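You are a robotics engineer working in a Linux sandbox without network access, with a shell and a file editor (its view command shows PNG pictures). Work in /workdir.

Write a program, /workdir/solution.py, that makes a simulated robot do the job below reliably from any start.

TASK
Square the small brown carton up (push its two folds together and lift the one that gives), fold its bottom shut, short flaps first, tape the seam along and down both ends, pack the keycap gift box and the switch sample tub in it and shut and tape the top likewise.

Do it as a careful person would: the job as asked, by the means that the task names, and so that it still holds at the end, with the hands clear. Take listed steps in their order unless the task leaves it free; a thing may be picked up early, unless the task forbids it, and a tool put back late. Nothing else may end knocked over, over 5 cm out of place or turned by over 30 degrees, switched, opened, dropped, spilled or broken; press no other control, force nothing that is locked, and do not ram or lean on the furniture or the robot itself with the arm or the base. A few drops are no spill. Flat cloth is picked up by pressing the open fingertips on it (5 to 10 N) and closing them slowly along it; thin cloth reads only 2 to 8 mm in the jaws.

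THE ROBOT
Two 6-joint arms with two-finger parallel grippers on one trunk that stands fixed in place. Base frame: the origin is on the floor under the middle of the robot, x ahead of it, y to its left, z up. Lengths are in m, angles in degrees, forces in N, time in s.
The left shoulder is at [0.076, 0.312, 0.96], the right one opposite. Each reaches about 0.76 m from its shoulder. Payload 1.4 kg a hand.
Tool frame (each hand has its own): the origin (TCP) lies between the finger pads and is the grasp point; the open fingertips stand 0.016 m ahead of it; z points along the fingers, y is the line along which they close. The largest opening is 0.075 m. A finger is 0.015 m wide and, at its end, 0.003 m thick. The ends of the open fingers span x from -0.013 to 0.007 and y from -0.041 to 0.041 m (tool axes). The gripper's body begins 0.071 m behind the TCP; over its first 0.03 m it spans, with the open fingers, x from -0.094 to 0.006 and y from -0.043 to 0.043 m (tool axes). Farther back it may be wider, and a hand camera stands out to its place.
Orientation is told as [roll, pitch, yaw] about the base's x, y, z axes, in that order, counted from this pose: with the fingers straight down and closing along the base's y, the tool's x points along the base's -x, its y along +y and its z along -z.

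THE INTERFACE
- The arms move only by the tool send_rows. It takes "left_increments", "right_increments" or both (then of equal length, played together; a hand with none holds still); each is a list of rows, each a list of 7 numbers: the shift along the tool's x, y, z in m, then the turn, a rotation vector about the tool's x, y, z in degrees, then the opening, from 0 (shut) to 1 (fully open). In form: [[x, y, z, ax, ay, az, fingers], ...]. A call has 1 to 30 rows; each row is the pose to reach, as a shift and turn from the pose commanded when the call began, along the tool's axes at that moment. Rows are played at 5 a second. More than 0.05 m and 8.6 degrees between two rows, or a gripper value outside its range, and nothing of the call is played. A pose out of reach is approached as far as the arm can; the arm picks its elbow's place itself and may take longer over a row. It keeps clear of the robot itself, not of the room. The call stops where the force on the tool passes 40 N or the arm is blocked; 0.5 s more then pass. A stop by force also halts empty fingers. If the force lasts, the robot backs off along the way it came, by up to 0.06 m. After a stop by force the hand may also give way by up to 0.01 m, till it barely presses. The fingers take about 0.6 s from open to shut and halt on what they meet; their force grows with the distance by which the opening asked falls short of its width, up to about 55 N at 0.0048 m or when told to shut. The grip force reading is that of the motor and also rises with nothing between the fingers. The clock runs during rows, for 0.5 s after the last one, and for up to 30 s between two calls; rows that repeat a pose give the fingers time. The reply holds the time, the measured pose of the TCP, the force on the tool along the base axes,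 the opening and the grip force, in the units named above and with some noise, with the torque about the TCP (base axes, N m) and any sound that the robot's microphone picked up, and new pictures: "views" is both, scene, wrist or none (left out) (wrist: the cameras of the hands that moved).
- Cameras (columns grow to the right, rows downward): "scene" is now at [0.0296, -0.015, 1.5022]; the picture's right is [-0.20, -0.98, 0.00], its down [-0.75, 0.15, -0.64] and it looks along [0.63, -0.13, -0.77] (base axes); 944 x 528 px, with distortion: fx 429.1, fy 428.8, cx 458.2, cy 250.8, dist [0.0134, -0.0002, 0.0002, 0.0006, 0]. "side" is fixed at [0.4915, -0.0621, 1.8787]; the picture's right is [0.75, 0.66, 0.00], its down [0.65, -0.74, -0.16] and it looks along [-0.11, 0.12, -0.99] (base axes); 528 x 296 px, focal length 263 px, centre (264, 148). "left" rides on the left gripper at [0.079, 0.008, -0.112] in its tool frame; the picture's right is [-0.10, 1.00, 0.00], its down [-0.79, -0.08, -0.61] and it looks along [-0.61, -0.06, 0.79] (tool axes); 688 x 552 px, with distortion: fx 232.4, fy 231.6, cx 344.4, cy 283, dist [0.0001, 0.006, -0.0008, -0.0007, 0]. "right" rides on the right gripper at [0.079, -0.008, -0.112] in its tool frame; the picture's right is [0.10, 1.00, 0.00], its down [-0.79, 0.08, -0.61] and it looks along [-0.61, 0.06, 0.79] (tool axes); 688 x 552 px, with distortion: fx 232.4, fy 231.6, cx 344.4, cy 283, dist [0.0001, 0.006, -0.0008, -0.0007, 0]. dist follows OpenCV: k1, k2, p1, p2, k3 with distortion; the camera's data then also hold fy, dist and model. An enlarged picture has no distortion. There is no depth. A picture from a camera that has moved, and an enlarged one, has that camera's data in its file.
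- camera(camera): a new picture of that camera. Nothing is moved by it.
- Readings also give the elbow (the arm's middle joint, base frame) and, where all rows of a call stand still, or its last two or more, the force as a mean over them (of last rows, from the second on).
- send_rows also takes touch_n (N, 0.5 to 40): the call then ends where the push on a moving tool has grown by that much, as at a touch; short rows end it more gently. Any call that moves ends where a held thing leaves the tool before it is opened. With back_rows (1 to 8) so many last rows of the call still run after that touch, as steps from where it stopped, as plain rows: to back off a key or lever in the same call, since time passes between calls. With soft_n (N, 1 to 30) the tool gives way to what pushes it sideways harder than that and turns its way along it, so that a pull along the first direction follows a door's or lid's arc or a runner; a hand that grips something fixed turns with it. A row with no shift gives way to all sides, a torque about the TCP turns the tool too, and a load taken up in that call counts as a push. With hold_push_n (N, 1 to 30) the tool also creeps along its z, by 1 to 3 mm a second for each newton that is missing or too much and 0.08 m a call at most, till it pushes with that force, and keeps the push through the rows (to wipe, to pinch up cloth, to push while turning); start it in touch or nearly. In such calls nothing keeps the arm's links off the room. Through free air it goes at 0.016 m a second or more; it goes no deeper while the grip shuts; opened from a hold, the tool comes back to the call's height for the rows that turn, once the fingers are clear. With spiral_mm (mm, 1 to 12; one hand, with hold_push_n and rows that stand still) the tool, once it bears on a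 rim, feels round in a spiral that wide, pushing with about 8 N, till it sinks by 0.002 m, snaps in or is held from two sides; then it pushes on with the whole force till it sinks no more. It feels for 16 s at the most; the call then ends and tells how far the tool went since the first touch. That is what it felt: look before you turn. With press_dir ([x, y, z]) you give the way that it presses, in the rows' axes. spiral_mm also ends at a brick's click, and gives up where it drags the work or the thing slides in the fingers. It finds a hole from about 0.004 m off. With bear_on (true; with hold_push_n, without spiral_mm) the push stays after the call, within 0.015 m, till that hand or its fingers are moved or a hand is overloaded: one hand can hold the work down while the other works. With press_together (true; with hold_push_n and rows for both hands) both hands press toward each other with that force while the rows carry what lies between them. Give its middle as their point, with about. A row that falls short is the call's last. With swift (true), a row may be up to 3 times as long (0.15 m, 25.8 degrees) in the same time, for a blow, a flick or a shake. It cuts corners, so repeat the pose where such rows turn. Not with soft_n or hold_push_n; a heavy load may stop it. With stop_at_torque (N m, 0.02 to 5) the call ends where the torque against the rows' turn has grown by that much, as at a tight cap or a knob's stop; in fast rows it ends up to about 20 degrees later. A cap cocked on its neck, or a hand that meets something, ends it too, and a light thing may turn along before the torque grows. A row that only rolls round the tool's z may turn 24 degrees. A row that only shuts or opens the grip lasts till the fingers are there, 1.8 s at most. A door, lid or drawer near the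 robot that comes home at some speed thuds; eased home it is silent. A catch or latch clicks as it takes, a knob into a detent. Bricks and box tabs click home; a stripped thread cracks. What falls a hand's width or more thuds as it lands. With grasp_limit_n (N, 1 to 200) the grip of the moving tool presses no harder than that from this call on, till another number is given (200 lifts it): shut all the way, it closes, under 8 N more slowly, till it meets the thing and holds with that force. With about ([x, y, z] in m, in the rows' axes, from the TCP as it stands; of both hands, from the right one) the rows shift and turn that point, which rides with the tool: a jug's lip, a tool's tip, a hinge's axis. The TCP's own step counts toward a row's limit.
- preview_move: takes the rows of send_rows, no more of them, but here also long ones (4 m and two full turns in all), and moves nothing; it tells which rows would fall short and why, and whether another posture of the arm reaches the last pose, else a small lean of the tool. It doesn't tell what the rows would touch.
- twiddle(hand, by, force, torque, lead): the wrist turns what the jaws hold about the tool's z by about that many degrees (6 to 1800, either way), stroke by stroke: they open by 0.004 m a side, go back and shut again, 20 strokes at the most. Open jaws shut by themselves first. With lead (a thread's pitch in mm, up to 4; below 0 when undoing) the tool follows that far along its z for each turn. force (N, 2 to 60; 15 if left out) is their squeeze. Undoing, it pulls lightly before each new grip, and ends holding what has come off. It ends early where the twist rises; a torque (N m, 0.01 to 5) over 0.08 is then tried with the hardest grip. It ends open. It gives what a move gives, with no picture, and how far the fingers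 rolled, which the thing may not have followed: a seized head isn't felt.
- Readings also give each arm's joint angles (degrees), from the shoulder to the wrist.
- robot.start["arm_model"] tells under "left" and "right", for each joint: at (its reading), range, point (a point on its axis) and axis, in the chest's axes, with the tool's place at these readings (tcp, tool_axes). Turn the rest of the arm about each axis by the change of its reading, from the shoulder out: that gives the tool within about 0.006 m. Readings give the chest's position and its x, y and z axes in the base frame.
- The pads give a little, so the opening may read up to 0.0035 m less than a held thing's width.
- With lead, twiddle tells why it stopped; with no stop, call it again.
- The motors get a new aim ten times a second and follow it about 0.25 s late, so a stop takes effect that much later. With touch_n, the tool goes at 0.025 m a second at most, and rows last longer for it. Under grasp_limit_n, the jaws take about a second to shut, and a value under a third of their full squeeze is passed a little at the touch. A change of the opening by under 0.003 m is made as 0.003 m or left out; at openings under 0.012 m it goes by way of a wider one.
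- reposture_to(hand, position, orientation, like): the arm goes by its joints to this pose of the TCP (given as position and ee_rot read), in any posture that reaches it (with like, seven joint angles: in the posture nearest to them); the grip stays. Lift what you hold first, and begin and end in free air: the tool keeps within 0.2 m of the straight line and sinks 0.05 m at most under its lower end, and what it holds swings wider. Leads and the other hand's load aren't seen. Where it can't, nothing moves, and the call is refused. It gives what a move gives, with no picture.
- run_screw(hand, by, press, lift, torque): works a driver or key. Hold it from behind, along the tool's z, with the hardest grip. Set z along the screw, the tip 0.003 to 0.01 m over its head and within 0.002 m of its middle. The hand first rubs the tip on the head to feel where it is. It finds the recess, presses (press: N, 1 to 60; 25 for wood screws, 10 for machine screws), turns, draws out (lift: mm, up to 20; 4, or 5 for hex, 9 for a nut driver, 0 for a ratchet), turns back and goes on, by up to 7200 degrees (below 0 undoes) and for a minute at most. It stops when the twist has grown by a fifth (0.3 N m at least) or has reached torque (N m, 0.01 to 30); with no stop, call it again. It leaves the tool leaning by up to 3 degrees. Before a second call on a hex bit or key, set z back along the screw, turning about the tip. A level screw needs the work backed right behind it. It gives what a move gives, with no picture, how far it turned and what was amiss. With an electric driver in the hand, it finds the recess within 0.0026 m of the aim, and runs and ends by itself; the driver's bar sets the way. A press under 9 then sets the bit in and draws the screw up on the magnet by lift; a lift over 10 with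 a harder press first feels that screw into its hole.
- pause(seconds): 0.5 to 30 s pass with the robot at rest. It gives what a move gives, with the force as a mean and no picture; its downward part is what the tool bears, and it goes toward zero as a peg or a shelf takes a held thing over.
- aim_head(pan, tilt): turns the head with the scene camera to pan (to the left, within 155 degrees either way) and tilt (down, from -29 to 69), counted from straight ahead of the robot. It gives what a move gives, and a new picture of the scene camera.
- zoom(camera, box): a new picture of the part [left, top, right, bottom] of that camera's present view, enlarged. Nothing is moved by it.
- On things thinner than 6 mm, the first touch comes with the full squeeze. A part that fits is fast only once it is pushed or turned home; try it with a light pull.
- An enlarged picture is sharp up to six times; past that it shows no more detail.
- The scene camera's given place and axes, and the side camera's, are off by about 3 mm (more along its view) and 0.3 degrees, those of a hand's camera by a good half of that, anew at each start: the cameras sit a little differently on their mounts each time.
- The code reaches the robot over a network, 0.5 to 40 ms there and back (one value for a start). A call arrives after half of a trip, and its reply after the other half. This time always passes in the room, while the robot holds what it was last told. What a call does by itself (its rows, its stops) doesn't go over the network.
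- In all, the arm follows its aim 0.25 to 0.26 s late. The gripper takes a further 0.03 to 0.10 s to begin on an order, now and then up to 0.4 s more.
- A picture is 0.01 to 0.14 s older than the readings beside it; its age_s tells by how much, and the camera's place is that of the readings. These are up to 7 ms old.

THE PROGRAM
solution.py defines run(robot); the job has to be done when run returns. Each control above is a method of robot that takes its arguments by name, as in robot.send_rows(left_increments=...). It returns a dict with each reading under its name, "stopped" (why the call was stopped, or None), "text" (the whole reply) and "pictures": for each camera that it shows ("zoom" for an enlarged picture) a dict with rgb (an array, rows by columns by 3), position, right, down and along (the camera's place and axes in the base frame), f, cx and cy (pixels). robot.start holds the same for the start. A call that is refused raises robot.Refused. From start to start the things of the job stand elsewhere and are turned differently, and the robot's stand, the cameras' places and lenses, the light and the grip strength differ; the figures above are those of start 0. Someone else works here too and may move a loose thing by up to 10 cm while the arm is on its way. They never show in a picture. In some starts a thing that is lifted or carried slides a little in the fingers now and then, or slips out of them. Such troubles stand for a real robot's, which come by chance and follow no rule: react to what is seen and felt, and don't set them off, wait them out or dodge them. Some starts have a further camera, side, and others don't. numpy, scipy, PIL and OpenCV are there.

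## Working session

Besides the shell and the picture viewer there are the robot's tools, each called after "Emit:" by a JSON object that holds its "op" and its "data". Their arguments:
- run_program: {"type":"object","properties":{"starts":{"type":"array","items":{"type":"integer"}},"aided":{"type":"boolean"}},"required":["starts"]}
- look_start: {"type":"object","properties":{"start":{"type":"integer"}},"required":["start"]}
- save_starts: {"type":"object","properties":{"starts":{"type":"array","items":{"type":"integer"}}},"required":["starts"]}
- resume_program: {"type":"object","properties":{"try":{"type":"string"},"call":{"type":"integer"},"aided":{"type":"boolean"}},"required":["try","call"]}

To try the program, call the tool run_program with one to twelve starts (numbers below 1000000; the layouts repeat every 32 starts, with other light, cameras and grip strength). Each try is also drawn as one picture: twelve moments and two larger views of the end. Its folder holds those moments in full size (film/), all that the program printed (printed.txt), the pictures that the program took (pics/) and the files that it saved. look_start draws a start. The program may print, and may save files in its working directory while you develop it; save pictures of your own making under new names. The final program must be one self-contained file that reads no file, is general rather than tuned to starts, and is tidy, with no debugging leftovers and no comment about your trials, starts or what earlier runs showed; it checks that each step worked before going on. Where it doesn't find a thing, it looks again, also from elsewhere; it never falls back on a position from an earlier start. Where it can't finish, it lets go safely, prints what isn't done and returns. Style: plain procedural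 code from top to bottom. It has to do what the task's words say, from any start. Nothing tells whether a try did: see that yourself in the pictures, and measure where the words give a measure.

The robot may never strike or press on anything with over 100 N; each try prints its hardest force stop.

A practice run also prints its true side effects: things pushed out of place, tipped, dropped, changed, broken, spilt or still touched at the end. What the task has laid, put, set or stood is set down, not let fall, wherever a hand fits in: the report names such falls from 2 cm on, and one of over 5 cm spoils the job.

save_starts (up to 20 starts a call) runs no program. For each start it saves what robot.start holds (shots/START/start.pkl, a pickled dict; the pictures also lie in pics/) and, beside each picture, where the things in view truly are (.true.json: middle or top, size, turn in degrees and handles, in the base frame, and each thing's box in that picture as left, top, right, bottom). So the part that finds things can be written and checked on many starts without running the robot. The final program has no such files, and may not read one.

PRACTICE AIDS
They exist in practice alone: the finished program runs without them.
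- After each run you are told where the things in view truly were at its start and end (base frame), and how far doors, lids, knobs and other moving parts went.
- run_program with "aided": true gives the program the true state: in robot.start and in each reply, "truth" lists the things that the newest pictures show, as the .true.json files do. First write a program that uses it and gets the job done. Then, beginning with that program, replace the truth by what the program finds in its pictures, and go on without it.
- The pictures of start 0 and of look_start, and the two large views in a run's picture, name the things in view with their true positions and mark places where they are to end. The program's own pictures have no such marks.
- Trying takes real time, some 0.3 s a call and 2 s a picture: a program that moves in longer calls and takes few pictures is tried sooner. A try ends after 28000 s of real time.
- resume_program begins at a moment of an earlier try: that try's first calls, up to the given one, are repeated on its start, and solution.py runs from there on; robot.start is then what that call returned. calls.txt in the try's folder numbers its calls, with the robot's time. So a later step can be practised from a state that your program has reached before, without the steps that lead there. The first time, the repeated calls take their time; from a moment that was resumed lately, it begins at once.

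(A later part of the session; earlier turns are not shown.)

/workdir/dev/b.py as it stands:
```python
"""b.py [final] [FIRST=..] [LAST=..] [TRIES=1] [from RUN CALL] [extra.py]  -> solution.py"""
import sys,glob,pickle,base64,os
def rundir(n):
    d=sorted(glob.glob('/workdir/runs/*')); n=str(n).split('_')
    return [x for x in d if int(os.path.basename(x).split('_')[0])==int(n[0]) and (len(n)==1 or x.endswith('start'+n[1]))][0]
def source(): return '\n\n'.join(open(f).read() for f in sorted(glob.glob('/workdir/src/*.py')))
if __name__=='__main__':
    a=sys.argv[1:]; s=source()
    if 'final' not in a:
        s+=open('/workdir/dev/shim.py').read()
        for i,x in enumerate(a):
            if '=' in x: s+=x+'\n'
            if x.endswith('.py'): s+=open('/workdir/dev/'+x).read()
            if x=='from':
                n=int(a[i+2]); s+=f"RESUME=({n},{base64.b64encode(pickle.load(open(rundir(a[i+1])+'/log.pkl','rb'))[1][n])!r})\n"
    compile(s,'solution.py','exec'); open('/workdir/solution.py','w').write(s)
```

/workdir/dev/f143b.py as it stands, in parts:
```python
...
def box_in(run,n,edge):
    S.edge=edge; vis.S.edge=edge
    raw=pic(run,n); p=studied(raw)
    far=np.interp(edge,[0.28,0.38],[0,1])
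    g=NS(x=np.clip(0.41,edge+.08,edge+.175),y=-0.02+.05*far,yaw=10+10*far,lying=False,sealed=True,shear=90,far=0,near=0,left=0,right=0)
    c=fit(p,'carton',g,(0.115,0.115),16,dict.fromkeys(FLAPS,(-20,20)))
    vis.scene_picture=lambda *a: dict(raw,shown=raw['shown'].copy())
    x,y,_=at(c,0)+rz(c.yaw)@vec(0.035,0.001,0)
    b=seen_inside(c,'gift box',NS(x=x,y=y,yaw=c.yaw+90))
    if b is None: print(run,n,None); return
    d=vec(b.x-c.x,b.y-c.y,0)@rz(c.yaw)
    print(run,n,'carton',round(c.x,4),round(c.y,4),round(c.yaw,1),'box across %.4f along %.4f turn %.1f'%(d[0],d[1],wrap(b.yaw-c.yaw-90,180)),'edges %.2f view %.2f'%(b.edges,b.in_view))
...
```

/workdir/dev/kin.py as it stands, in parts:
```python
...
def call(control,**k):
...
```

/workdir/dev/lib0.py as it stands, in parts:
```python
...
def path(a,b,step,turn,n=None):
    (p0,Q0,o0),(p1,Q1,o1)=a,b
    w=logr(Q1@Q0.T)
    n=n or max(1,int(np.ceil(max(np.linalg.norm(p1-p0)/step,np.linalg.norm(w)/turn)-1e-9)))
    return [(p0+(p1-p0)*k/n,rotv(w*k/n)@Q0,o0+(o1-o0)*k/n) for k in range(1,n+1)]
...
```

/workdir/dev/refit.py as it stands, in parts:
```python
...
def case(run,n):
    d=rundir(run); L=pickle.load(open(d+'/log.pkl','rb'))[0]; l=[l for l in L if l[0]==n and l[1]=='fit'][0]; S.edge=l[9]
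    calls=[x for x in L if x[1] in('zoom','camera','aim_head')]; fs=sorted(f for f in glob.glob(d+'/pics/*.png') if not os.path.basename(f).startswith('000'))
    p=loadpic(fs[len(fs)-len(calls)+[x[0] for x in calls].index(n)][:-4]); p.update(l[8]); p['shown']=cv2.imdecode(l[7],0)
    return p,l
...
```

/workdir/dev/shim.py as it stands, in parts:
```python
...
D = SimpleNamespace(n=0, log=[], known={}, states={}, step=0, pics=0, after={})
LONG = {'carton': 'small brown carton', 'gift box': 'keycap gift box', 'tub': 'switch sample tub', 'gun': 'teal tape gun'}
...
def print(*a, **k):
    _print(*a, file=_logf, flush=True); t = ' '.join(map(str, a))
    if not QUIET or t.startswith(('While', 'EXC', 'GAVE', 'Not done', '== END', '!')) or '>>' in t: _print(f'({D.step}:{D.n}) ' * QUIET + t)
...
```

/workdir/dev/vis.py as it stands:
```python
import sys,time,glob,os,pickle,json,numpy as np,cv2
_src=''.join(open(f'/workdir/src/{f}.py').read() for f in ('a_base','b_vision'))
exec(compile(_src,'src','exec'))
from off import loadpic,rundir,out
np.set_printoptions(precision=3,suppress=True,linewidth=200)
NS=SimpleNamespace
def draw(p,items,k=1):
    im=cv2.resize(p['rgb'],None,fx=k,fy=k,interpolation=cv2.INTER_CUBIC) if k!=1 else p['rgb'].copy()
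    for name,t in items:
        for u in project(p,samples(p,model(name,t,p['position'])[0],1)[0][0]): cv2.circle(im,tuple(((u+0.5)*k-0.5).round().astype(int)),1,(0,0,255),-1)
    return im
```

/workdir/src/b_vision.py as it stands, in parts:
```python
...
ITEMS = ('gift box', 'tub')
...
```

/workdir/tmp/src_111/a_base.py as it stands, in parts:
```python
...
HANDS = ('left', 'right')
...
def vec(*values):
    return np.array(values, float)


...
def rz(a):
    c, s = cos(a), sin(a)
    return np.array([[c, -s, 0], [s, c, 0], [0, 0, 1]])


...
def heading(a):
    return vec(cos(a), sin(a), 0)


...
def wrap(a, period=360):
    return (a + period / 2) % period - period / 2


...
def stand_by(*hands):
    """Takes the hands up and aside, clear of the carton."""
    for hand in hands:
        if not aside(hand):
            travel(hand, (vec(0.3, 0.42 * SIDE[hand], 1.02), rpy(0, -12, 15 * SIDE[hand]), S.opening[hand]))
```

```bash
cd /workdir; cat src/e_run.py | sed -n 1,70p; cat src/a_base.py
```

```text
# ---------------------------------------------------------------- the job

STEPS = (('looking round', survey),
         ('making room', make_room),
         ('squaring the carton up', square_up),
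         ('standing the carton bottom up', stand_up),
         ("folding the bottom's short flaps", fold_short_flaps),
         ('turning the carton for taping', turn_for_taping),
         ('turning the tape gun', ready_gun),
         ('shutting and taping the bottom', shut_and_tape),
         ('tipping the carton over', tip_over),
         ('standing the carton upright', stand_up),
         ('packing the gift box', pack_gift_box),
         ('packing the tub', pack_tub),
         ("folding the top's short flaps", fold_short_flaps),
         ('turning the carton for taping', turn_for_taping),
         ('shutting and taping the top', shut_and_tape),
         ('putting the tape gun back', put_gun_back))


def over_carton(hand):
    return gap_to_block(np.array([[*tip_of(hand)[:2], TABLE + 0.05, 0]]), *block_of('carton')) < -0.025


def set_down(hand):
    """Puts the gun or an item back where it was taken, or lowers the carton."""
    p, R, _ = aim = aim_of(hand)
    if S.held[hand] == 'gun':
        move({hand: [raised(hand, aim, 0.08)]}, step=0.01)
        lay_gun_down()
    elif S.held[hand] in ITEMS:
        if over_carton(hand):
            move({hand: [raised(hand, aim, max(0, TABLE + 0.22 - p[2]))]}, step=0.012)
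        put_down(S.held[hand], S.taken_at)
    else:
        drop = min(p[2] + R[2] @ ball[:3] for ball in S.load[hand]) - TABLE
        move({hand: [shifted(aim, -max(drop, 0) * UP)]}, step=0.01)


def back_away(hand):
    """Opens the jaws if they grip, and draws the hand back along its fingers till it is clear."""
    if S.held[hand] or jaws(hand) > 0.075 * S.opening[hand] + 0.002:
        release(hand, 0.82)
    for step in range(8):
        if aside(hand) or step > 1 and clearance(hand, aim_of(hand)) > 0.015:
            break
        way = [raised(hand, shifted(aim_of(hand), back=back), up) for back, up in ((0.03, 0.005), (0.015, 0.025), (0, 0.03))]
        move({hand: [max(way, key=lambda pose: min(2, margin(hand, pose)))]}, step=0.015)


def let_go():
    """Sets down what the hands hold and takes them away."""
    call('pause', seconds=2)
    name, (x, y, _) = S.held['left'], tip_of('left')
    if name in ITEMS and not holds('left'):
        S.things[name] = changed(S.things[name], x=x, y=y)
        if S.things['carton'].sealed and not S.things['carton'].lying and over_carton('left'):
            del S.things[name]      # it has slipped into the carton
    laden = [hand for hand in HANDS if holds(hand)]
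    actions = list(itertools.product((back_away, stand_by), (hand for hand in HANDS if hand not in laden)))
    for action, hand in actions + list(itertools.product((set_down, back_away, stand_by), laden)):
        try:
            action(hand)
        except Trouble as trouble:
            print(f'While letting go: {trouble}.')


def attempt(words, step):
    for S.tries in range(4):
        try:
"""Squares a flat carton up, tapes its bottom, packs two things in it and tapes its top.

Lengths are in m, angles in degrees, forces in N. All places are those that the scene camera
sees; each arm is first calibrated against that camera. A pose is (position, axes, opening).
"""
import itertools
from types import SimpleNamespace

import cv2
import numpy as np
from scipy.spatial.transform import Rotation

HANDS = ('left', 'right')
SIDE = {'left': 1, 'right': -1}
UP = np.array([0., 0., 1.])
FINGERS_DOWN = np.diag([-1., 1., -1.])
TABLE = 0.74                    # height of the table top
FREE_DEPTH = 0.345              # from the table's edge to the leaflet stands

# The carton: half spacings of its walls, their height, the flaps' length, the board's thickness.
HALF_LENGTH, HALF_WIDTH, HEIGHT, FLAP, BOARD = 0.1118, 0.0768, 0.101, 0.075, 0.0035
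SIZE = {'gift box': (0.11, 0.052, 0.036), 'tub': (0.053, 0.053, 0.042), 'gun': (0.307, 0.125, 0.058)}

# The arms: joint ranges and joint stiffness (N m per degree).
LOW = np.array([-148., -88, 2, -88, 2, -118])
HIGH = np.array([173., 118, 175, 88, 178, 118])
STIFFNESS = np.array([4.5, 4, 4, 0.18, 0.19, 0.18])

S = SimpleNamespace()           # what is known of the robot and the table


class Trouble(Exception):
    """A step did not do what it should."""


def check(good, complaint):
    if not good:
        raise Trouble(complaint)


# ---------------------------------------------------------------- geometry

def vec(*values):
    return np.array(values, float)


def unit(v):
    return v / np.linalg.norm(v)


def sin(a):
    return np.sin(np.radians(a))


def cos(a):
    return np.cos(np.radians(a))


def rx(a):
    c, s = cos(a), sin(a)
    return np.array([[1, 0, 0], [0, c, -s], [0, s, c]])


def ry(a):
    c, s = cos(a), sin(a)
    return np.array([[c, 0, s], [0, 1, 0], [-s, 0, c]])


def rz(a):
    c, s = cos(a), sin(a)
    return np.array([[c, -s, 0], [s, c, 0], [0, 0, 1]])


def turn_by(rotvec):
    return Rotation.from_rotvec(rotvec, degrees=True).as_matrix()


def turn_of(R):
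    return Rotation.from_matrix(R).as_rotvec(degrees=True)


def rpy(roll, pitch, yaw):
    return rz(yaw) @ ry(pitch) @ rx(roll) @ FINGERS_DOWN


def heading(a):
    return vec(cos(a), sin(a), 0)


def bearing(v):
    return np.degrees(np.arctan2(v[1], v[0]))


def wrap(a, period=360):
    return (a + period / 2) % period - period / 2


def axes(z, x):
    """Axes with this z, and with x as near to the given one as may be."""
    z = unit(z)
    x = unit(x - z * (x @ z))
    return np.column_stack([x, np.cross(z, x), z])


def at(thing, z):
    return vec(thing.x, thing.y, z)


def changed(thing, **values):
    return SimpleNamespace(**{**vars(thing), **values})


# ---------------------------------------------------------------- the arms

def shoulder(hand):
    return vec(0.06, 0.3 * SIDE[hand], 0.96)


def drawn_pose(hand, q):
    """The tool's pose at these joint angles, for an arm that is just as drawn."""
    s = -SIDE[hand]
    upper, fore, pitch = 90 - q[1], 103.76 - q[1] - q[2], q[1] + q[2] + q[3] - 90
    wrist = vec(0.02 + 0.264 * cos(upper) + 0.2522 * cos(fore) + 0.074 * cos(pitch), 0,
                0.264 * sin(upper) + 0.2522 * sin(fore) - 0.074 * sin(pitch))
    B = rz(s * q[0]) @ ry(pitch) @ rz(s * (90 - q[4]))
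    R = axes(B[:, 0], B @ vec(0, sin(s * q[5]), -cos(s * q[5])))
    return shoulder(hand) + rz(s * q[0]) @ wrist + R @ vec(0.044, 0, 0.1664), R


def drawn_angles(hand, p, R):
    """The inverse of drawn_pose; a pose too far off gives an elbow angle below its range."""
    s = -SIDE[hand]
    wrist = p - R @ vec(0.044, 0, 0.1664) - shoulder(hand)
    Q = rz(bearing(wrist)).T @ R
    side = np.degrees(np.arcsin(np.clip(Q[1, 2], -1, 1)))
    pitch = wrap(bearing((Q[0, 2], -Q[2, 2])) - 65) + 65
    a, b = np.hypot(*wrist[:2]) - 0.074 * cos(pitch) - 0.02, wrist[2] + 0.074 * sin(pitch)
    d = np.clip(np.hypot(a, b), 0.02, 0.516)
    q1 = 90 - bearing((a, b)) - np.degrees(np.arccos((0.264**2 + d * d - 0.2522**2) / (0.528 * d)))
    q2 = 193.76 - np.degrees(np.arccos((0.264**2 + 0.2522**2 - d * d) / (0.528 * 0.2522)))
    q2 -= 1000 * max(0, np.hypot(a, b) - d)
    x = (ry(pitch) @ rz(side)).T @ Q[:, 0]
    return vec(s * bearing(wrist), q1, q2, pitch - q1 - q2 + 90, 90 - s * side, s * bearing((-x[2], x[1])))


def pose_at(hand, q):
    """The tool's true pose at these joint readings."""
    p, R = drawn_pose(hand, q + S.error[hand][:6])
    return p + S.error[hand][6:9], R


def angles(hand, pose):
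    """The joint readings at which the tool truly has this pose."""
    return drawn_angles(hand, pose[0] - S.error[hand][6:9], pose[1]) - S.error[hand][:6]


def margin(hand, *poses):
    """Least angle that the poses leave to a joint's end or to the stretched elbow."""
    q = np.array([angles(hand, pose) for pose in poses])
    return min((q - LOW).min(), (HIGH - q).min(), q[:, 2].min() - 20)


def jacobian(hand, q):
    """Shift (m) and turn (degrees) of the tool for one degree of each joint."""
    p, R = pose_at(hand, q)
    near = [pose_at(hand, q + 0.01 * step) for step in np.eye(6)]
    return 100 * np.column_stack([np.r_[p1 - p, turn_of(R1 @ R.T)] for p1, R1 in near])


def loaded(hand, pose, *loads):
    """What to command so that the soft arm stands at the pose while it exerts (force, point) loads."""
    q = angles(hand, pose)
    wrench = sum(np.r_[np.degrees(force), np.cross(point - pose[0], force)] for force, point in loads)
    return (*pose_at(hand, q + jacobian(hand, q).T @ wrench / STIFFNESS), pose[2])


def fingertips(hand, tip, R, force=np.zeros(3), opening=0):
    """The pose that has the fingertips at tip, pushing with this force."""
    return loaded(hand, (tip - 0.016 * R[:, 2], R, opening), (force, tip))


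def leaned(hand, tip, R, spare=12):
    """R, leant away from the shoulder by as little as brings the fingertips well within reach."""
    axis = unit(np.cross(tip - shoulder(hand), UP))

    def reaches(lean):
        Q = turn_by(lean * axis) @ R
        q = angles(hand, (tip - 0.016 * Q[:, 2], Q))
        return q[2] > 20 + spare and q[3] < HIGH[3] - spare / 2

    if reaches(0):
        return R
    least, most = 0, 60
    for _ in range(9):
        lean = (least + most) / 2
        least, most = (least, lean) if reaches(lean) else (lean, most)
    return turn_by(most * axis) @ R


def shifted(pose, by=0, back=0, opening=None):
    """The pose moved by a vector and drawn back along the fingers."""
    return pose[0] + by - back * pose[1][:, 2], pose[1], pose[2] if opening is None else opening


def raised(hand, pose, by):
    """The pose so much higher, leant as far as is needed to reach it."""
    p, R, opening = pose
    return p + by * UP, leaned(hand, p + by * UP + 0.016 * R[:, 2], R, 8), opening


def reading(hand):
    return np.array(S.reply[hand + '_position']), rpy(*S.reply[hand + '_ee_rot'])


def tool(hand):
    return pose_at(hand, drawn_angles(hand, *reading(hand)))


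def tip_of(hand):
    p, R = tool(hand)
    return p + 0.016 * R[:, 2]


def jaws(hand):
    return S.reply[hand + '_opening']


# ---------------------------------------------------------------- moving

def call(control, **arguments):
    try:
        reply = getattr(S.robot, control)(**arguments)
    except S.robot.Refused as refusal:
        raise Trouble(f'{control} was refused: {refusal}')
    if 'left_position' in reply:
        S.reply = reply
    S.heard += str(reply.get('heard'))
    return reply


def aim_of(hand):
    """The pose last commanded."""
    return (*pose_at(hand, drawn_angles(hand, *S.sent[hand])), S.opening[hand])


def send(rows, **options):
    """Plays rows of poses, as many for each hand."""
    for hand in rows:
        check(margin(hand, *rows[hand]) > -1, f'the {hand} hand cannot reach')
    for first in range(0, len(next(iter(rows.values()))), 30):
        increments, ends = {}, {}
        for hand in rows:
            p0, R0 = S.sent[hand]
            poses = [(*drawn_pose(hand, angles(hand, pose)), pose[2]) for pose in rows[hand][first:first + 30]]
            increments[hand + '_increments'] = [np.r_[R0.T @ (p - p0), turn_of(R0.T @ R), np.clip(opening, 0, 1)].tolist() for p, R, opening in poses]
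            ends[hand] = poses[-1]
        reply = call('send_rows', **increments, **options)
        for hand, (p, R, opening) in ends.items():
            S.sent[hand], S.opening[hand] = (p, R), opening
        if reply['stopped']:
            S.sent = {hand: reading(hand) for hand in HANDS}
            raise Trouble(f"a move was stopped ({reply['stopped']})")
        for hand in rows:
            if hand + ' hand out of reach' in reply['text']:
                (p, R), goal = reading(hand), S.sent[hand][0]
                near = np.linalg.norm(p - goal) < 0.015
                S.sent[hand] = goal if near else p, R
                check(near, f'the {hand} hand fell short')


def move(ways, step=0.03, turn=7, **options):
    """Moves one hand or both, in step, along straight lines through their lists of poses."""
    rows = {hand: [] for hand in ways}
    for goals in zip(*ways.values()):
        legs = [((rows[hand] or [aim_of(hand)])[-1], goal) for hand, goal in zip(ways, goals)]
        count = 1 + int(max(max(np.linalg.norm(b[0] - a[0]) / step,
                                np.linalg.norm(turn_of(b[1] @ a[1].T)) / turn) for a, b in legs))
        for hand, (a, b) in zip(ways, legs):
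            rows[hand] += [(a[0] + k * (b[0] - a[0]), turn_by(k * turn_of(b[1] @ a[1].T)) @ a[1],
                            a[2] + k * (b[2] - a[2])) for k in np.arange(1, count + 1) / count]
    send(rows, **options)


def set_jaws(hand, opening, **options):
    send({hand: [shifted(aim_of(hand), opening=opening)]}, **options)


def balls(hand, pose, laden=True):
    """Balls (x, y, z, radius) that stand for the hand, what it holds and the arm."""
    p, R, opening = pose
    half = 0.0375 * opening
    own = [(-0.044, 0, -0.125, 0.036), (0.085, 0, -0.118, 0.02), (0.055, 0, -0.125, 0.01), (0.025, 0, -0.132, 0.01)]
    for s in (-1, 1):
        own += [(-0.003, s * (half + 0.0015), 0.014, 0.002)] + [(x, s * 0.035, -0.086, 0.018) for x in (-0.008, -0.044, -0.08)]
        own += [(x, s * min(0.043, half + 0.003 + 0.02 * k), 0.016 - 0.087 * k, 0)
                for k in (0.3, 0.6, 1) for x in (0.006, -0.013 - 0.081 * k)]
    own = np.array(own + (S.load[hand] if laden else []))
    q = angles(hand, pose)
    fore, pitch = 103.76 - q[1] - q[2], q[1] + q[2] + q[3] - 90
    elbow = vec(0.02 + 0.264 * sin(q[1]), 0, 0.264 * cos(q[1]))
    wrist = elbow + 0.2522 * vec(cos(fore), 0, sin(fore))
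    bend = elbow + 0.06 * vec(cos(fore + 76), 0, sin(fore + 76))
    arm = [(*(wrist + ry(pitch) @ vec(0.074, 0, z)), 0.041) for z in (0, 0.05)] + [(*elbow, 0.055)]
    arm += [(*(bend + k * (wrist - bend)), 0.043) for k in np.linspace(0, 1, 7)]
    arm = np.array(arm + [(*(k * elbow), 0.042) for k in (0.5, 0.67, 0.83)])
    return np.vstack([np.c_[p + own[:, :3] @ R.T, own[:, 3]],
                      np.c_[shoulder(hand) + arm[:, :3] @ rz(-SIDE[hand] * q[0]).T, arm[:, 3]]])


def gap_between(a, b):
    return (np.linalg.norm(a[:, None, :3] - b[None, :, :3], axis=2) - a[:, None, 3] - b[None, :, 3]).min()


def gap_to_block(a, middle, yaw, half):
    d = abs((a[:, :3] - middle) @ rz(yaw)) - half
    return (np.linalg.norm(np.maximum(d, 0), axis=1) + np.minimum(d.max(axis=1), 0) - a[:, 3]).min()


def block_of(name):
    """A block (middle, yaw, half size) round one of the things on the table."""
    thing = S.things[name]
    if name != 'carton':
        return at(thing, TABLE + SIZE[name][2] / 2), thing.yaw, np.array(SIZE[name]) / 2
    corners = np.vstack(carton_faces(thing)) @ rz(thing.yaw)
    return rz(thing.yaw) @ (corners.max(axis=0) + corners.min(axis=0)) / 2, thing.yaw, np.ptp(corners, axis=0) / 2


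def blocks(but=()):
    """The table, the leaflet stands, the robot's plate and post, and the loose things."""
    low = max([S.edge + FREE_DEPTH] + [thing.x + 0.045 for thing in S.things.values()])
    steps = ((S.edge, 0.66, TABLE), (low, TABLE, 0.8), (low + 0.025, 0.8, 0.87), (S.edge + 0.395, 0.87, 0.965), (S.edge + 0.38, 0.965, 1.005))
    fixed = [(vec(x + 0.5, 0, (foot + top) / 2), 0, vec(0.5, 2, (top - foot) / 2)) for x, foot, top in steps]
    fixed += [(vec(0, 0, 0.85), 0, vec(0.155, 0.41, 0.043)), (vec(-0.042, 0, 1.3), 0, vec(0.027, 0.027, 0.4))]
    return fixed + [block_of(name) for name in S.things if name not in but]


def other(hand):
    return HANDS[hand == 'left']


def travel(hand, goal, but=()):
    """Takes the hand to the goal by its joints, clear of the room and of the other arm."""
    check(margin(hand, goal) > 0, f'the {hand} hand cannot reach')
    start, obstacles, other_arm = aim_of(hand), blocks(but), balls(other(hand), aim_of(other(hand)))
    ends = [angles(hand, start), angles(hand, goal)]

    def clearance(pose):
        a = balls(hand, (*pose[:2], max(start[2], goal[2])))
        return min(gap_between(a, other_arm) - 0.02, *(gap_to_block(a, *block) for block in obstacles))

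    tight = [(pose[0], clearance(pose) - 0.003) for pose in (start, goal)]

    def free(q0, q1):
        poses = (pose_at(hand, q) for q in np.linspace(q0, q1, int(abs(q1 - q0).max() / 4) + 2)[1:])
        return all(clearance(pose) > min(0.03, *(gap + 0.15 * np.linalg.norm(pose[0] - p) for p, gap in tight))
                   and margin(hand, pose) > -1 for pose in poses)

    way = ends if free(*ends) else None
    trees, chance = [[ends[0]], [ends[1]]], np.random.default_rng(0)
    for i in range(400):
        if way is not None:
            break
        k = i % 2
        q = ends[k] + (0.3 + 0.01 * i) * (vec(0, -18, 4, 0, 0, 0) + chance.normal(size=6) * vec(10, 12, 15, 15, 12, 8))
        q = np.clip(q, np.maximum(LOW + 6, [-90, -90, 26, -90, 0, -180]), HIGH - 6)
        if free(ends[k], q):
            trees[k].append(q)
            way = next(([ends[k], q, far, ends[1 - k]][::1 - 2 * k] for far in trees[1 - k][:8] if free(q, far)), None)
    check(way is not None, f'there is no free way for the {hand} hand')
    rows = []
    for q0, q1 in zip(way, way[1:]):
        pace = max(np.linalg.norm((jacobian(hand, q) @ (q1 - q0) / vec(*[0.04] * 3, *[7.5] * 3)).reshape(2, 3), axis=1).max()
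                   for q in np.linspace(q0, q1, 5))
        rows += [pose_at(hand, q) for q in np.linspace(q0, q1, int(pace) + 2)[1:]]
    send({hand: [(*pose, np.interp(i, [-1, min(2, len(rows) - 1)], [start[2], goal[2]])) for i, pose in enumerate(rows)]})
    if not S.load[hand] and np.linalg.norm(tool(hand)[0] - goal[0]) > 0.009:
        S.sent[hand] = reading(hand)
        move({hand: [goal]}, step=0.01)


def park(*hands):
    """Takes the hands out of the scene camera's way."""
    for hand in hands:
        goal = vec(0.17, 0.58 * SIDE[hand], 1.03), rpy(0, -10, 65 * SIDE[hand]), S.opening[hand]
        if np.linalg.norm(aim_of(hand)[0] - goal[0]) > 0.03:
            travel(hand, goal)


def aside(hand):
    return SIDE[hand] * aim_of(hand)[0][1] > 0.39 and aim_of(hand)[0][2] > 1


def stand_by(*hands):
    """Takes the hands up and aside, clear of the carton."""
    for hand in hands:
        if not aside(hand):
            travel(hand, (vec(0.3, 0.42 * SIDE[hand], 1.02), rpy(0, -12, 15 * SIDE[hand]), S.opening[hand]))
```

```bash
cd /workdir/dev; cat shim.py; cat lg.py; cat xtub3.py
```

```text
# ======== DEV SHIM
import pickle, time, base64, traceback
np.set_printoptions(precision=4, suppress=True, linewidth=200)
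D = SimpleNamespace(n=0, log=[], known={}, states={}, step=0, pics=0, after={})
LONG = {'carton': 'small brown carton', 'gift box': 'keycap gift box', 'tub': 'switch sample tub', 'gun': 'teal tape gun'}
_call, _sighting, _solve = call, sighting, solve_error
_print, QUIET, _logf = print, False, open('log.txt', 'w')
def print(*a, **k):
    _print(*a, file=_logf, flush=True); t = ' '.join(map(str, a))
    if not QUIET or t.startswith(('While', 'EXC', 'GAVE', 'Not done', '== END', '!')) or '>>' in t: _print(f'({D.step}:{D.n}) ' * QUIET + t)
def state():
    d = {k: v for k, v in vars(S).items() if k not in ('robot', 'reply', 'head')}
    if hasattr(S, 'head'): d['head'] = {**S.head, 'rgb': S.head['rgb'].shape}
    return pickle.dumps((d, D.step, D.known))
def call(control, **kw):
    D.states[D.n] = D.states.get(D.n) or state()
    t0 = time.time(); D.n += 1; r = _call(control, **kw)
    D.known.update({t['name']: {**t, 'n': D.n} for t in r.get('truth') or [] if 'shirt' not in t['name']})
    D.log.append((D.n, control, kw, {k: v for k, v in r.items() if k != 'pictures'}, time.time() - t0, [f.name for f in traceback.extract_stack()[-6:-1]]))
    odd = [l[:200] for l in r['text'].split('\n') if l.startswith(('stopped', 'the ', 'left hand', 'right hand')) and 'stops so far' not in l]
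    if odd and not r.get('stopped'): print(f'[{D.n}] >>', odd)
    return r
def status():
    return ' '.join(''.join(w[0] for w in n.replace('back', 'K').split()[3:]) + f"={t['now']:.0f}" for n, t in sorted(D.known.items(), key=lambda a: a[0].split()[::-1]) if 'moves' in t and abs(t['now']) > 1.5)
def true_of(name):
    t = D.known.get(LONG[name])
    if not t or t['n'] != D.n: return ''
    c, yaw = np.array(t['centre']), t['yaw']
    if name == 'carton':
        w = D.known.get('small brown carton left wall', {}).get('now', 2); yaw += 90; g = S.things['carton']
        if g.lying and not g.sealed: c = c - 0.075 * cos(w) * heading(yaw + 90)
        elif not g.lying:
            if g.sealed: yaw += 180
            c = c + 0.0768 * heading(yaw - (90 - w)); yaw = wrap(yaw, 180)
    return f" T {c[0]*1000:.0f},{c[1]*1000:.0f},{c[2]*1000:.0f} y{yaw:.0f}" + (f" t{t['tilt']}" if t['tilt'] else '') + (' ' + status() if name == 'carton' else '')
_fit = fit
def fit(picture, name, guess, window, turn, spans={}):
    t = _fit(picture, name, guess, window, turn, spans); D.log.append((D.n, 'fit', name, guess, t, spans, picture['shown'].shape, cv2.imencode('.png', picture['shown'])[1], {k: picture[k] for k in ('position', 'right', 'down', 'along')}, S.edge))
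    if name in S.things or name != 'carton': tr = true_of(name)
    else: tr = ''
    print(f"[{D.n}] {'w ' if 'reading' in picture else ''}{name} {t.x*1000:.0f},{t.y*1000:.0f} y{t.yaw:.0f}", *(f'{k[0]}{getattr(t, k):.0f}' for k in spans), f"v{t.in_view:.2f} e{t.edges:.2f} c{t.colour:.2f}".replace('0.', '.') + tr)
    return t
def solve_error(hand, views, scene):
    m = _solve(hand, views, scene); print(hand, (S.error[hand] * np.repeat([1, 1000, 1], [6, 6, 2])).round(1), round(m, 2)); return m
def show(tag, *hands):
    f = lambda v, n=0: ','.join(f'{x:.{n}f}' for x in v)
    for h in hands: print(f"[{D.n}] {tag} {h[0]} tip={f(tip_of(h)*1000)} d={f((tool(h)[0]-aim_of(h)[0])*1000)} F={f(S.reply[h+'_wrist_force'])} o={jaws(h)*1000:.1f}")
def peek(tag='', cam='scene'):
    call('camera', camera=cam); print(f'[{D.n}] {tag}', true_of('carton'))
FIRST, LAST, RESUME, BODY, TRIES, EVERY, CAMS, STOP, BOX = 0, 99, None, None, 3, 1, [], 9999, [300,150,660,352]
def run(robot):
    begin(robot); first = FIRST
    if RESUME:
        D.n, blob = RESUME; d, step, D.known = pickle.loads(base64.b64decode(blob)); vars(S).update(d); first = FIRST or step
        S.head = {**S.head, 'rgb': np.zeros(S.head['rgb'], np.uint8)}
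    try:
        if BODY: S.tries = 0; BODY()
        for D.step in range(first, min(LAST + 1, len(STEPS))):
            words, step = STEPS[D.step]; D.states[D.n] = state(); print(f"== {D.step} [{D.n}] t{S.reply['t']:.0f} {words}")
            if TRIES == 1: S.tries = 0; step()
            elif not attempt(words, step): print('GAVE UP'); break
            if D.step in (10, 11, 12) and all(LONG[n] in D.known for n in LONG):
                t = D.known[LONG['carton']]; Y = rz(t['yaw'] + 90); c = np.array(t['centre']) - 0.0768 * Y[:, 0]
                if D.step == 12: print('! in carton', *(f"{n} {(1000 * Y.T @ (np.array(D.known[LONG[n]]['centre']) - c)).round()} y{wrap(D.known[LONG[n]]['yaw'] - t['yaw'], 180):.0f} n{D.known[LONG[n]]['n']}" for n in ITEMS), status())
        else: D.step += 1; print(f"== END [{D.n}] t{S.reply['t']:.0f}")
    except Exception as e:
        print('EXC', repr(e), [f'{f.name}:{f.lineno}' for f in traceback.extract_tb(e.__traceback__)][1:])
    finally:
        D.states[D.n] = state(); pickle.dump((D.log, D.states), open('log.pkl', 'wb'))
"""lg.py RUN from to: the log's calls"""
import sys,pickle,numpy as np
from b import rundir,source
exec(compile(source(),'src','exec'))
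L,St=pickle.load(open(rundir(sys.argv[1])+'/log.pkl','rb')); f=lambda v,n=0:','.join(f'{x:.{n}f}' for x in v)
def est(h):
    q=angles(h,tool(h)); dq=angles(h,aim_of(h))-q; J=jacobian(h,q); r=0.016*tool(h)[1][:,2]
    A=J.T@np.vstack([np.degrees(np.eye(3)),np.cross(r,np.eye(3)).T])/STIFFNESS[:,None]; w=vec(3,3,3,1,1,1)
    return np.linalg.lstsq(A*w[:,None],dq*w,rcond=None)[0]
for l in L:
    if l[1]=='send_rows' and int(sys.argv[2])<=l[0]<=int(sys.argv[3]):
        vars(S).update(pickle.loads(St[l[0]])[0]); S.reply=l[3]; o=f"{l[0]} t{l[3]['t']:.0f} {[w for w in l[5] if w not in ('send','move','set_jaws')][-1]}"
        for h in HANDS:
            if h+'_increments' in l[2]: o+=f" | {h[0]} n{len(l[2][h+'_increments'])} tip {f(tip_of(h)*1000)} d {f((tool(h)[0]-aim_of(h)[0])*1000)} F {f(l[3][h+'_wrist_force'])} E {f(est(h),1)} o{jaws(h)*1000:.1f}"
        print(o,l[3].get('heard') or '')
def tumble(roll, up, y):
    find('tub'); pick_up('tub', (0,), (0,))
    p = vec(S.edge + 0.2, y, TABLE + 0.03 + up)
    best = max(((p, turn_by(s * roll * heading(a)) @ rpy(0, 0, y), 0) for s in (1, -1) for a in range(0, 180, 30) for y in (a + 90, a - 90)),
               key=lambda q: min(10, margin('left', q)) + 1000 * min(0.01, clearance('left', q, ['tub'])))
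    travel('left', best, but=['tub']); release('left', 1); call('pause', seconds=3)
    S.things['tub'] = changed(S.things['tub'], x=p[0], y=p[1]); back_away('left'); stand_by('left')
def BODY():
    S.tries = 0; survey(); attempt('room', make_room)
    attempt('tumbling', lambda: tumble(62, 0.035, 0.16))
    print('! recovered', attempt('recovering', lambda: (set_aside('tub'), stand_by('left'))), S.things['tub'].side, D.known[LONG['tub']]['centre'], D.known[LONG['tub']]['tilt'])
```

```bash
cd /workdir/dev; cat > xtop.py <<'E'
def inside(tag):
    call('zoom', camera='scene', box=[200, 100, 700, 380]); k = D.known; t = k[LONG['carton']]; Y = rz(t['yaw'] + 90)
    w = k['small brown carton left wall']['now']; c = np.array(t['centre']) + 0.0768 * heading(t['yaw'] + 270 - (90 - w))
    print('!', tag, *(f"{n} {(1000 * Y.T @ (np.array(k[LONG[n]]['centre']) - c)).round(1)[:2]} y{wrap(k[LONG[n]]['yaw'] - t['yaw'], 180):.0f}{'' if k[LONG[n]]['n'] == D.n else '?'}" for n in ITEMS),
          *(f"{f[0]}{k[f'small brown carton {f} top flap']['now']:.0f}{'' if k[f'small brown carton {f} top flap']['n'] == D.n else '?'}" for f in HANDS if f'small brown carton {f} top flap' in k), 'c', (1000 * c[:2]).round(), round(t['yaw'] + 90))
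_fp = fold_pair
def fold_pair(carton, styles, top, *a):
    if D.step == 12: inside('before')
    _fp(carton, styles, top, *a)
    if D.step == 12: stand_by(*HANDS); inside('after')
E
python3 b.py QUIET=1 LAST=12 xtop.py
```

```text
(no output)
```

Emit:
{"op": "run_program", "data": {"starts": [143,1031,1026], "aided": true}}

```text
start 143: the program ran to its end; ended at 866 s after 426 calls; force stops 0; side effects: none; picture: runs/114_start143/film.png
truly, at the start (base frame, m): small brown carton middle [0.528, -0.202, 0.742], turned -98.0 degrees; keycap gift box middle [0.555, 0.028, 0.758], turned 103.0 degrees; small brown carton inside top [0.484, -0.196, 0.818], turned -98.0 degrees; switch sample tub middle [0.497, 0.143, 0.761], turned -79.0 degrees; small brown carton back bottom flap middle [0.42, -0.338, 0.751], turned to 0.0 degrees (shut 90.0, open 0.0); small brown carton back wall middle [0.508, -0.35, 0.751], turned to 178.0 degrees (shut 90.0, open 0.0); small brown carton front bottom flap middle [0.44, -0.19, 0.742], turned to 0.0 degrees (shut 90.0, open 0.0); small brown carton left bottom flap middle [0.449, -0.156, 0.748], turned to 0.0 degrees (shut 90.0, open 0.0); small brown carton left wall middle [0.533, -0.167, 0.748], turned to 2.0 degrees (shut 90.0, open 0.0); small brown carton back top flap middle [0.596, -0.363, 0.751], turned to 0.0 degrees (shut 90.0, open 0.0); folded green t-shirt middle [0.536, 0.414, 0.77], turned -89.0 degrees; folded green t-shirt middle [0.533, 0.405, 0.75], turned -91.0 degrees; small brown carton front top flap middle [0.616, -0.214, 0.742], turned to 0.0 degrees (shut 90.0, open 0.0); small brown carton left top flap middle [0.617, -0.179, 0.748], turned to 0.0 degrees (shut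 90.0, open 0.0); teal tape gun middle [0.6, -0.604, 0.769], turned 4.0 degrees
truly, at the end (base frame, m): small brown carton middle [0.533, 0.053, 0.792], turned -71.0 degrees; keycap gift box middle [0.503, 0.038, 0.765], turned 109.0 degrees; small brown carton inside top [0.461, 0.028, 0.748], turned -71.0 degrees; switch sample tub middle [0.442, 0.006, 0.765], turned 150.0 degrees; teal tape gun middle [0.476, -0.542, 0.769], turned 28.0 degrees; folded green t-shirt middle [0.536, 0.414, 0.77], turned -89.0 degrees; folded green t-shirt middle [0.533, 0.405, 0.75], turned -91.0 degrees; small brown carton left wall middle [0.425, 0.13, 0.792], turned to 87.4 degrees (shut 90.0, open 0.0); small brown carton left top flap middle [0.439, 0.095, 0.838], turned to 92.1 degrees (shut 90.0, open 0.0); small brown carton left bottom flap middle [0.439, 0.095, 0.746], turned to 89.9 degrees (shut 90.0, open 0.0)
truly, parts that move: small brown carton back bottom flap turns from 90 (shut) to 0 (open) degrees: 0 at the start, -9.5 to 90.4 on the way, 90.2 at the end; small brown carton back wall turns from 90 (shut) to 0 (open) degrees: 178 at the start, 45 to 178 on the way, 92.6 at the end; small brown carton front bottom flap turns from 90 (shut) to 0 (open) degrees: 0 at the start, -1 to 90.4 on the way, 90.2 at the end; small brown carton left bottom flap turns from 90 (shut) to 0 (open) degrees: 0 at the start, -0.8 to 154.3 on the way, 89.9 at the end; small brown carton left wall turns from 90 (shut) to 0 (open) degrees: 2 at the start, 2 to 135 on the way, 87.4 at the end; small brown carton back top flap turns from 90 (shut) to 0 (open) degrees: 0 at the start, -5.1 to 7.6 on the way, -0.2 at the end; small brown carton front top flap turns from 90 (shut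) to 0 (open) degrees: 0 at the start, -7.8 to 6 on the way, -1.3 at the end; small brown carton left top flap turns from 90 (shut) to 0 (open) degrees: 0 at the start, 0 to 151.4 on the way, 92.1 at the end
(12:407) ! before gift box [43.5 -7.9] y0 tub [-24.6 -18.3] y41 l0 r-0 c [459.  32.] 19
(12:425) ! after gift box [43.5 -7.9] y0 tub [-24.6 -18.3] y41 l92 r92? c [459.  31.] 19
(12:426) ! in carton gift box [ 44.  -4. -27.] y0 n426 tub [-25. -15. -27.] y41 n426 Kbf=90 fbf=90 lbf=90 rbf=90 ltf=92 rtf=92 Kw=93 lw=87 rw=87
(13:426) == END [426] t866

start 1031: the program ran to its end; ended at 806 s after 408 calls; force stops 0; side effects: none; picture: runs/114_start1031/film.png
truly, at the start (base frame, m): keycap gift box middle [0.633, 0.107, 0.758], turned 120.0 degrees; small brown carton inside top [0.491, -0.079, 0.818], turned -104.0 degrees; switch sample tub middle [0.523, 0.134, 0.761], turned -35.0 degrees; small brown carton back bottom flap middle [0.411, -0.213, 0.751], turned to 0.0 degrees (shut 90.0, open 0.0); small brown carton back wall middle [0.497, -0.235, 0.751], turned to 178.0 degrees (shut 90.0, open 0.0); small brown carton front bottom flap middle [0.448, -0.068, 0.742], turned to 0.0 degrees (shut 90.0, open 0.0); small brown carton left bottom flap middle [0.46, -0.035, 0.748], turned to 0.0 degrees (shut 90.0, open 0.0); small brown carton left wall middle [0.543, -0.056, 0.748], turned to 2.0 degrees (shut 90.0, open 0.0); small brown carton back top flap middle [0.583, -0.257, 0.751], turned to 0.0 degrees (shut 90.0, open 0.0); small brown carton front top flap middle [0.62, -0.111, 0.742], turned to 0.0 degrees (shut 90.0, open 0.0); small brown carton left top flap middle [0.625, -0.076, 0.748], turned to 0.0 degrees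 (shut 90.0, open 0.0); folded green t-shirt middle [0.536, 0.514, 0.77], turned -89.0 degrees; folded green t-shirt middle [0.533, 0.505, 0.75], turned -91.0 degrees
truly, at the end (base frame, m): small brown carton middle [0.532, 0.049, 0.792], turned -67.0 degrees; keycap gift box middle [0.502, 0.034, 0.765], turned 113.0 degrees; small brown carton inside top [0.462, 0.02, 0.748], turned -67.0 degrees; switch sample tub middle [0.438, 0.011, 0.765], turned -101.0 degrees; teal tape gun middle [0.482, -0.528, 0.769], turned 39.0 degrees; folded green t-shirt middle [0.536, 0.514, 0.77], turned -89.0 degrees; folded green t-shirt middle [0.533, 0.505, 0.75], turned -91.0 degrees; small brown carton left wall middle [0.419, 0.12, 0.792], turned to 87.5 degrees (shut 90.0, open 0.0); small brown carton left top flap middle [0.436, 0.085, 0.836], turned to 94.3 degrees (shut 90.0, open 0.0); small brown carton back top flap middle [0.393, -0.016, 0.881], turned to -1.0 degrees (shut 90.0, open 0.0)
truly, parts that move: small brown carton back bottom flap turns from 90 (shut) to 0 (open) degrees: 0 at the start, -10.1 to 90.4 on the way, 90.2 at the end; small brown carton back wall turns from 90 (shut) to 0 (open) degrees: 178 at the start, 45 to 178 on the way, 92.5 at the end; small brown carton front bottom flap turns from 90 (shut) to 0 (open) degrees: 0 at the start, -1.5 to 90.4 on the way, 90.2 at the end; small brown carton left bottom flap turns from 90 (shut) to 0 (open) degrees: 0 at the start, -1.3 to 152.3 on the way, 89.9 at the end; small brown carton left wall turns from 90 (shut) to 0 (open) degrees: 2 at the start, 2 to 135 on the way, 87.5 at the end; small brown carton back top flap turns from 90 (shut) to 0 (open) degrees: 0 at the start, -2.5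 to 4.5 on the way, -1 at the end; small brown carton front top flap turns from 90 (shut) to 0 (open) degrees: 0 at the start, -6.8 to 5 on the way, -1.4 at the end; small brown carton left top flap turns from 90 (shut) to 0 (open) degrees: 0 at the start, -0.6 to 156.1 on the way, 94.3 at the end
(12:390) ! before gift box [43.3 -5.4] y0 tub [-24.6  -1.6] y-34 l-1 r1 c [460.  22.] 23
(12:407) ! after gift box [43.3 -5.4] y0 tub [-24.6  -1.6] y-34 l94 r91? c [460.  22.] 23
(12:408) ! in carton gift box [ 43.  -2. -27.] y0 n408 tub [-25.   2. -27.] y-34 n408 Kbf=90 fbf=90 lbf=90 rbf=90 ltf=94 rtf=91 Kw=92 lw=88 rw=88
(13:408) == END [408] t806

start 1026: the program ran to its end; ended at 772 s after 388 calls; force stops 0; side effects: none; picture: runs/114_start1026/film.png
truly, at the start (base frame, m): small brown carton middle [0.405, -0.025, 0.742], turned -90.0 degrees; keycap gift box middle [0.365, 0.177, 0.758], turned -178.0 degrees; small brown carton inside top [0.36, -0.025, 0.818], turned -90.0 degrees; switch sample tub middle [0.477, 0.259, 0.761], turned 26.0 degrees; folded green t-shirt middle [0.386, 0.564, 0.77], turned -89.0 degrees; folded green t-shirt middle [0.383, 0.555, 0.75], turned -91.0 degrees; teal tape gun middle [0.444, -0.441, 0.769], turned 10.0 degrees; small brown carton right bottom flap middle [0.32, -0.21, 0.744], turned to -0.0 degrees (shut 90.0, open 0.0); small brown carton right wall middle [0.405, -0.21, 0.744], turned to 2.0 degrees (shut 90.0, open 0.0); small brown carton right top flap middle [0.49, -0.21, 0.744], turned to -0.0 degrees (shut 90.0, open 0.0); small brown carton back bottom flap middle [0.316, -0.175, 0.751], turned to 0.0 degrees (shut 90.0, open 0.0); small brown carton back wall middle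 [0.405, -0.175, 0.751], turned to 178.0 degrees (shut 90.0, open 0.0); small brown carton back top flap middle [0.494, -0.175, 0.751], turned to 0.0 degrees (shut 90.0, open 0.0); green t-shirt middle [0.454, 0.9, 0.742], its own corners (two of the hem, then the upper outer ends) [[0.272, 0.765, 0.742], [0.272, 1.034, 0.745], [0.542, 1.109, 0.743], [0.542, 0.691, 0.743]], the middle of its top edge [0.615, 0.9, 0.742], 100% lying open; mould leaflet middle [0.671, 0.41, 0.873], turned 90.0 degrees
truly, at the end (base frame, m): small brown carton middle [0.488, -0.005, 0.792], turned -76.0 degrees; keycap gift box middle [0.456, -0.014, 0.765], turned 103.0 degrees; small brown carton inside top [0.413, -0.024, 0.748], turned -76.0 degrees; switch sample tub middle [0.39, -0.032, 0.765], turned -65.0 degrees; teal tape gun middle [0.402, -0.453, 0.769], turned 39.0 degrees; folded green t-shirt middle [0.386, 0.564, 0.77], turned -89.0 degrees; folded green t-shirt middle [0.383, 0.555, 0.75], turned -91.0 degrees; small brown carton right wall middle [0.441, -0.136, 0.792], turned to 87.5 degrees (shut 90.0, open 0.0); small brown carton right top flap middle [0.431, -0.099, 0.838], turned to 91.2 degrees (shut 90.0, open 0.0); small brown carton back top flap middle [0.34, -0.049, 0.881], turned to 0.0 degrees (shut 90.0, open 0.0); small brown carton left wall middle [0.386, 0.081, 0.792], turned to 87.5 degrees (shut 90.0, open 0.0); mould leaflet middle [0.671, 0.41, 0.873], turned 90.0 degrees; small brown carton left top flap middle [0.397, 0.044, 0.838], turned to 91.8 degrees (shut 90.0, open 0.0); small brown carton back wall middle [0.34, -0.049, 0.792], turned to 92.5 degrees (shut 90.0, open 0.0); small brown carton right bottom flap middle [0.431, -0.099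, 0.746], turned to 89.9 degrees (shut 90.0, open 0.0)
truly, parts that move: small brown carton right bottom flap turns from 90 (shut) to 0 (open) degrees: -0 at the start, -0 to 151.6 on the way, 89.9 at the end; small brown carton right wall turns from 90 (shut) to 0 (open) degrees: 2 at the start, 2 to 91.2 on the way, 87.5 at the end; small brown carton right top flap turns from 90 (shut) to 0 (open) degrees: -0 at the start, -0.1 to 150.7 on the way, 91.2 at the end; small brown carton back bottom flap turns from 90 (shut) to 0 (open) degrees: 0 at the start, -22.4 to 90.4 on the way, 90.2 at the end; small brown carton back wall turns from 90 (shut) to 0 (open) degrees: 178 at the start, 45 to 178 on the way, 92.5 at the end; small brown carton back top flap turns from 90 (shut) to 0 (open) degrees: 0 at the start, -1.5 to 3.8 on the way, 0 at the end; small brown carton left bottom flap turns from 90 (shut) to 0 (open) degrees: 0 at the start, -0.3 to 151 on the way, 89.9 at the end; small brown carton left wall turns from 90 (shut) to 0 (open) degrees: 2 at the start, 2 to 135 on the way, 87.5 at the end
(12:370) ! before gift box [43.5 -4.3] y-1 tub [-24.9  -5.8] y11 l0 r-0 c [413. -20.] 14
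(12:387) ! after gift box [43.5 -4.3] y-1 tub [-24.9  -5.8] y11 l92 r91 c [413. -20.] 14
(12:388) ! in carton gift box [ 44.  -1. -27.] y-1 n388 tub [-25.  -2. -27.] y11 n388 Kbf=90 fbf=90 lbf=90 rbf=90 ltf=92 rtf=91 Kw=92 lw=88 rw=88
(13:388) == END [388] t772
```

```bash
cd /workdir/dev
cat > boxm.py <<'E'
"""collects (picture, carton guess, truth) for every seen_inside in aided dev runs"""
from vis import *
from refit import case
out_=[]
for d in sorted(glob.glob('/workdir/runs/1[01]*')):
    if not os.path.exists(d+'/log.pkl') or int(os.path.basename(d)[:3])<102: continue
    L=pickle.load(open(d+'/log.pkl','rb'))[0]; name=os.path.basename(d).replace('start','')
    known={}
    for i,l in enumerate(L):
        if l[1]!='fit':
            known.update({t['name']:{**t,'n':l[0]} for t in l[3].get('truth') or []})
            if l[1]=='zoom' and 'seen_inside' in l[5] and known.get('keycap gift box',{}).get('n')==l[0]:
                c=[m for m in L[:i] if m[1]=='fit' and m[2]=='carton'][-1]
                bs=[m[4] for m in L[i:i+3] if m[1]=='fit' and m[2]=='gift box']
                try: pc,_=case(name,c[0]); pb,_=case(name,l[0])
                except Exception as e: print(name,e); continue
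                out_.append(dict(run=name,n=l[0],edge=c[9],guess=c[3],carton=c[4],box=max(bs,key=lambda t:t.edges),pc=pc,pb=pb,tc=known['small brown carton'],tb=known['keycap gift box'],w=known['small brown carton left wall']['now']))
pickle.dump(out_,open('/workdir/tmp/boxm.pkl','wb')); print(len(out_))
for o in out_:
    t=o['tc']; Y=rz(t['yaw']+90); c=np.array(t['centre'])-0.0768*Y[:,0]; T=1000*Y.T@(np.array(o['tb']['centre'])-c)
    m=1000*vec(o['box'].x-o['carton'].x,o['box'].y-o['carton'].y,0)@rz(o['carton'].yaw)
    print(o['run'],o['n'],'edge %.2f'%o['edge'],'T',T[:2].round(1),'meas',m[:2].round(1),'err %.1f'%(m[1]-T[1]),'dyaw %.1f'%(o['carton'].yaw-t['yaw']-90),'w',o['w'],'shear',o['carton'].shear)
E
python3 boxm.py
```

```text
23
106_118 353 edge 0.33 T [36.3 -1.6] meas [36.5  0.5] err 2.1 dyaw 0.7 w 87.4 shear 90
106_119 380 edge 0.29 T [36.8 -4.1] meas [36.9  0.6] err 4.7 dyaw 0.5 w 87.4 shear 90
106_120 361 edge 0.39 T [36.1 -0.5] meas [35.1  2.2] err 2.7 dyaw 0.5 w 87.4 shear 90
106_121 361 edge 0.23 T [36.6  3.4] meas [35.5  7. ] err 3.6 dyaw -0.1 w 87.6 shear 90
106_121 371 edge 0.23 T [33.8 -0.1] meas [33.8  2.8] err 2.9 dyaw 0.6 w 87.6 shear 90
106_122 375 edge 0.28 T [36.6 -1.7] meas [36.4  1.9] err 3.6 dyaw 0.0 w 87.4 shear 90
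106_123 350 edge 0.28 T [37.2  0.6] meas [36.4  4.1] err 3.5 dyaw -0.2 w 87.4 shear 90
106_124 356 edge 0.39 T [ 35.  -15.3] meas [ 36.3 -10.1] err 5.2 dyaw 0.5 w 87.4 shear 90
106_124 366 edge 0.39 T [ 33.2 -10.6] meas [ 34.6 -10.6] err -0.1 dyaw -0.0 w 87.4 shear 90
106_124 376 edge 0.39 T [34.5 -5.6] meas [34.9 -5.3] err 0.3 dyaw 0.5 w 87.4 shear 90
106_125 385 edge 0.29 T [34.5 -5.6] meas [35.4 -1.8] err 3.8 dyaw -0.3 w 87.4 shear 90
106_126 427 edge 0.24 T [37.5  1.2] meas [36.6  4.5] err 3.3 dyaw 0.1 w 87.4 shear 90
106_127 363 edge 0.38 T [36.2 -3.3] meas [37.2  0.6] err 3.9 dyaw 0.2 w 87.4 shear 90
106_128 351 edge 0.34 T [36.3 -0.9] meas [36.1  1. ] err 1.9 dyaw 0.0 w 87.4 shear 90
106_129 387 edge 0.29 T [35.8 -3.2] meas [35.9  1.6] err 4.7 dyaw -0.3 w 87.5 shear 90
112_130 382 edge 0.24 T [37.5  1.8] meas [36.5  4.9] err 3.0 dyaw -0.1 w 87.5 shear 90
112_130 392 edge 0.24 T [35.  -0.8] meas [35.5  4. ] err 4.8 dyaw 0.2 w 87.5 shear 90
112_137 413 edge 0.34 T [35.4 -2. ] meas [36.2  2.2] err 4.2 dyaw 0.0 w 87.4 shear 90
112_140 403 edge 0.34 T [36.2 -3.3] meas [37.1  1.7] err 5.0 dyaw -0.2 w 87.4 shear 90
114_1026 350 edge 0.24 T [37.3 -1.5] meas [37.2  2. ] err 3.5 dyaw 0.8 w 87.5 shear 90
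114_1031 370 edge 0.39 T [36.2 -3.4] meas [37.2 -2.5] err 0.9 dyaw 0.5 w 87.5 shear 90
114_143 367 edge 0.39 T [37.  -9.2] meas [38.5 -4.5] err 4.6 dyaw -0.4 w 87.4 shear 90
114_143 377 edge 0.39 T [34.1 -5.1] meas [35.5 -1.2] err 3.9 dyaw -0.4 w 87.4 shear 90
```

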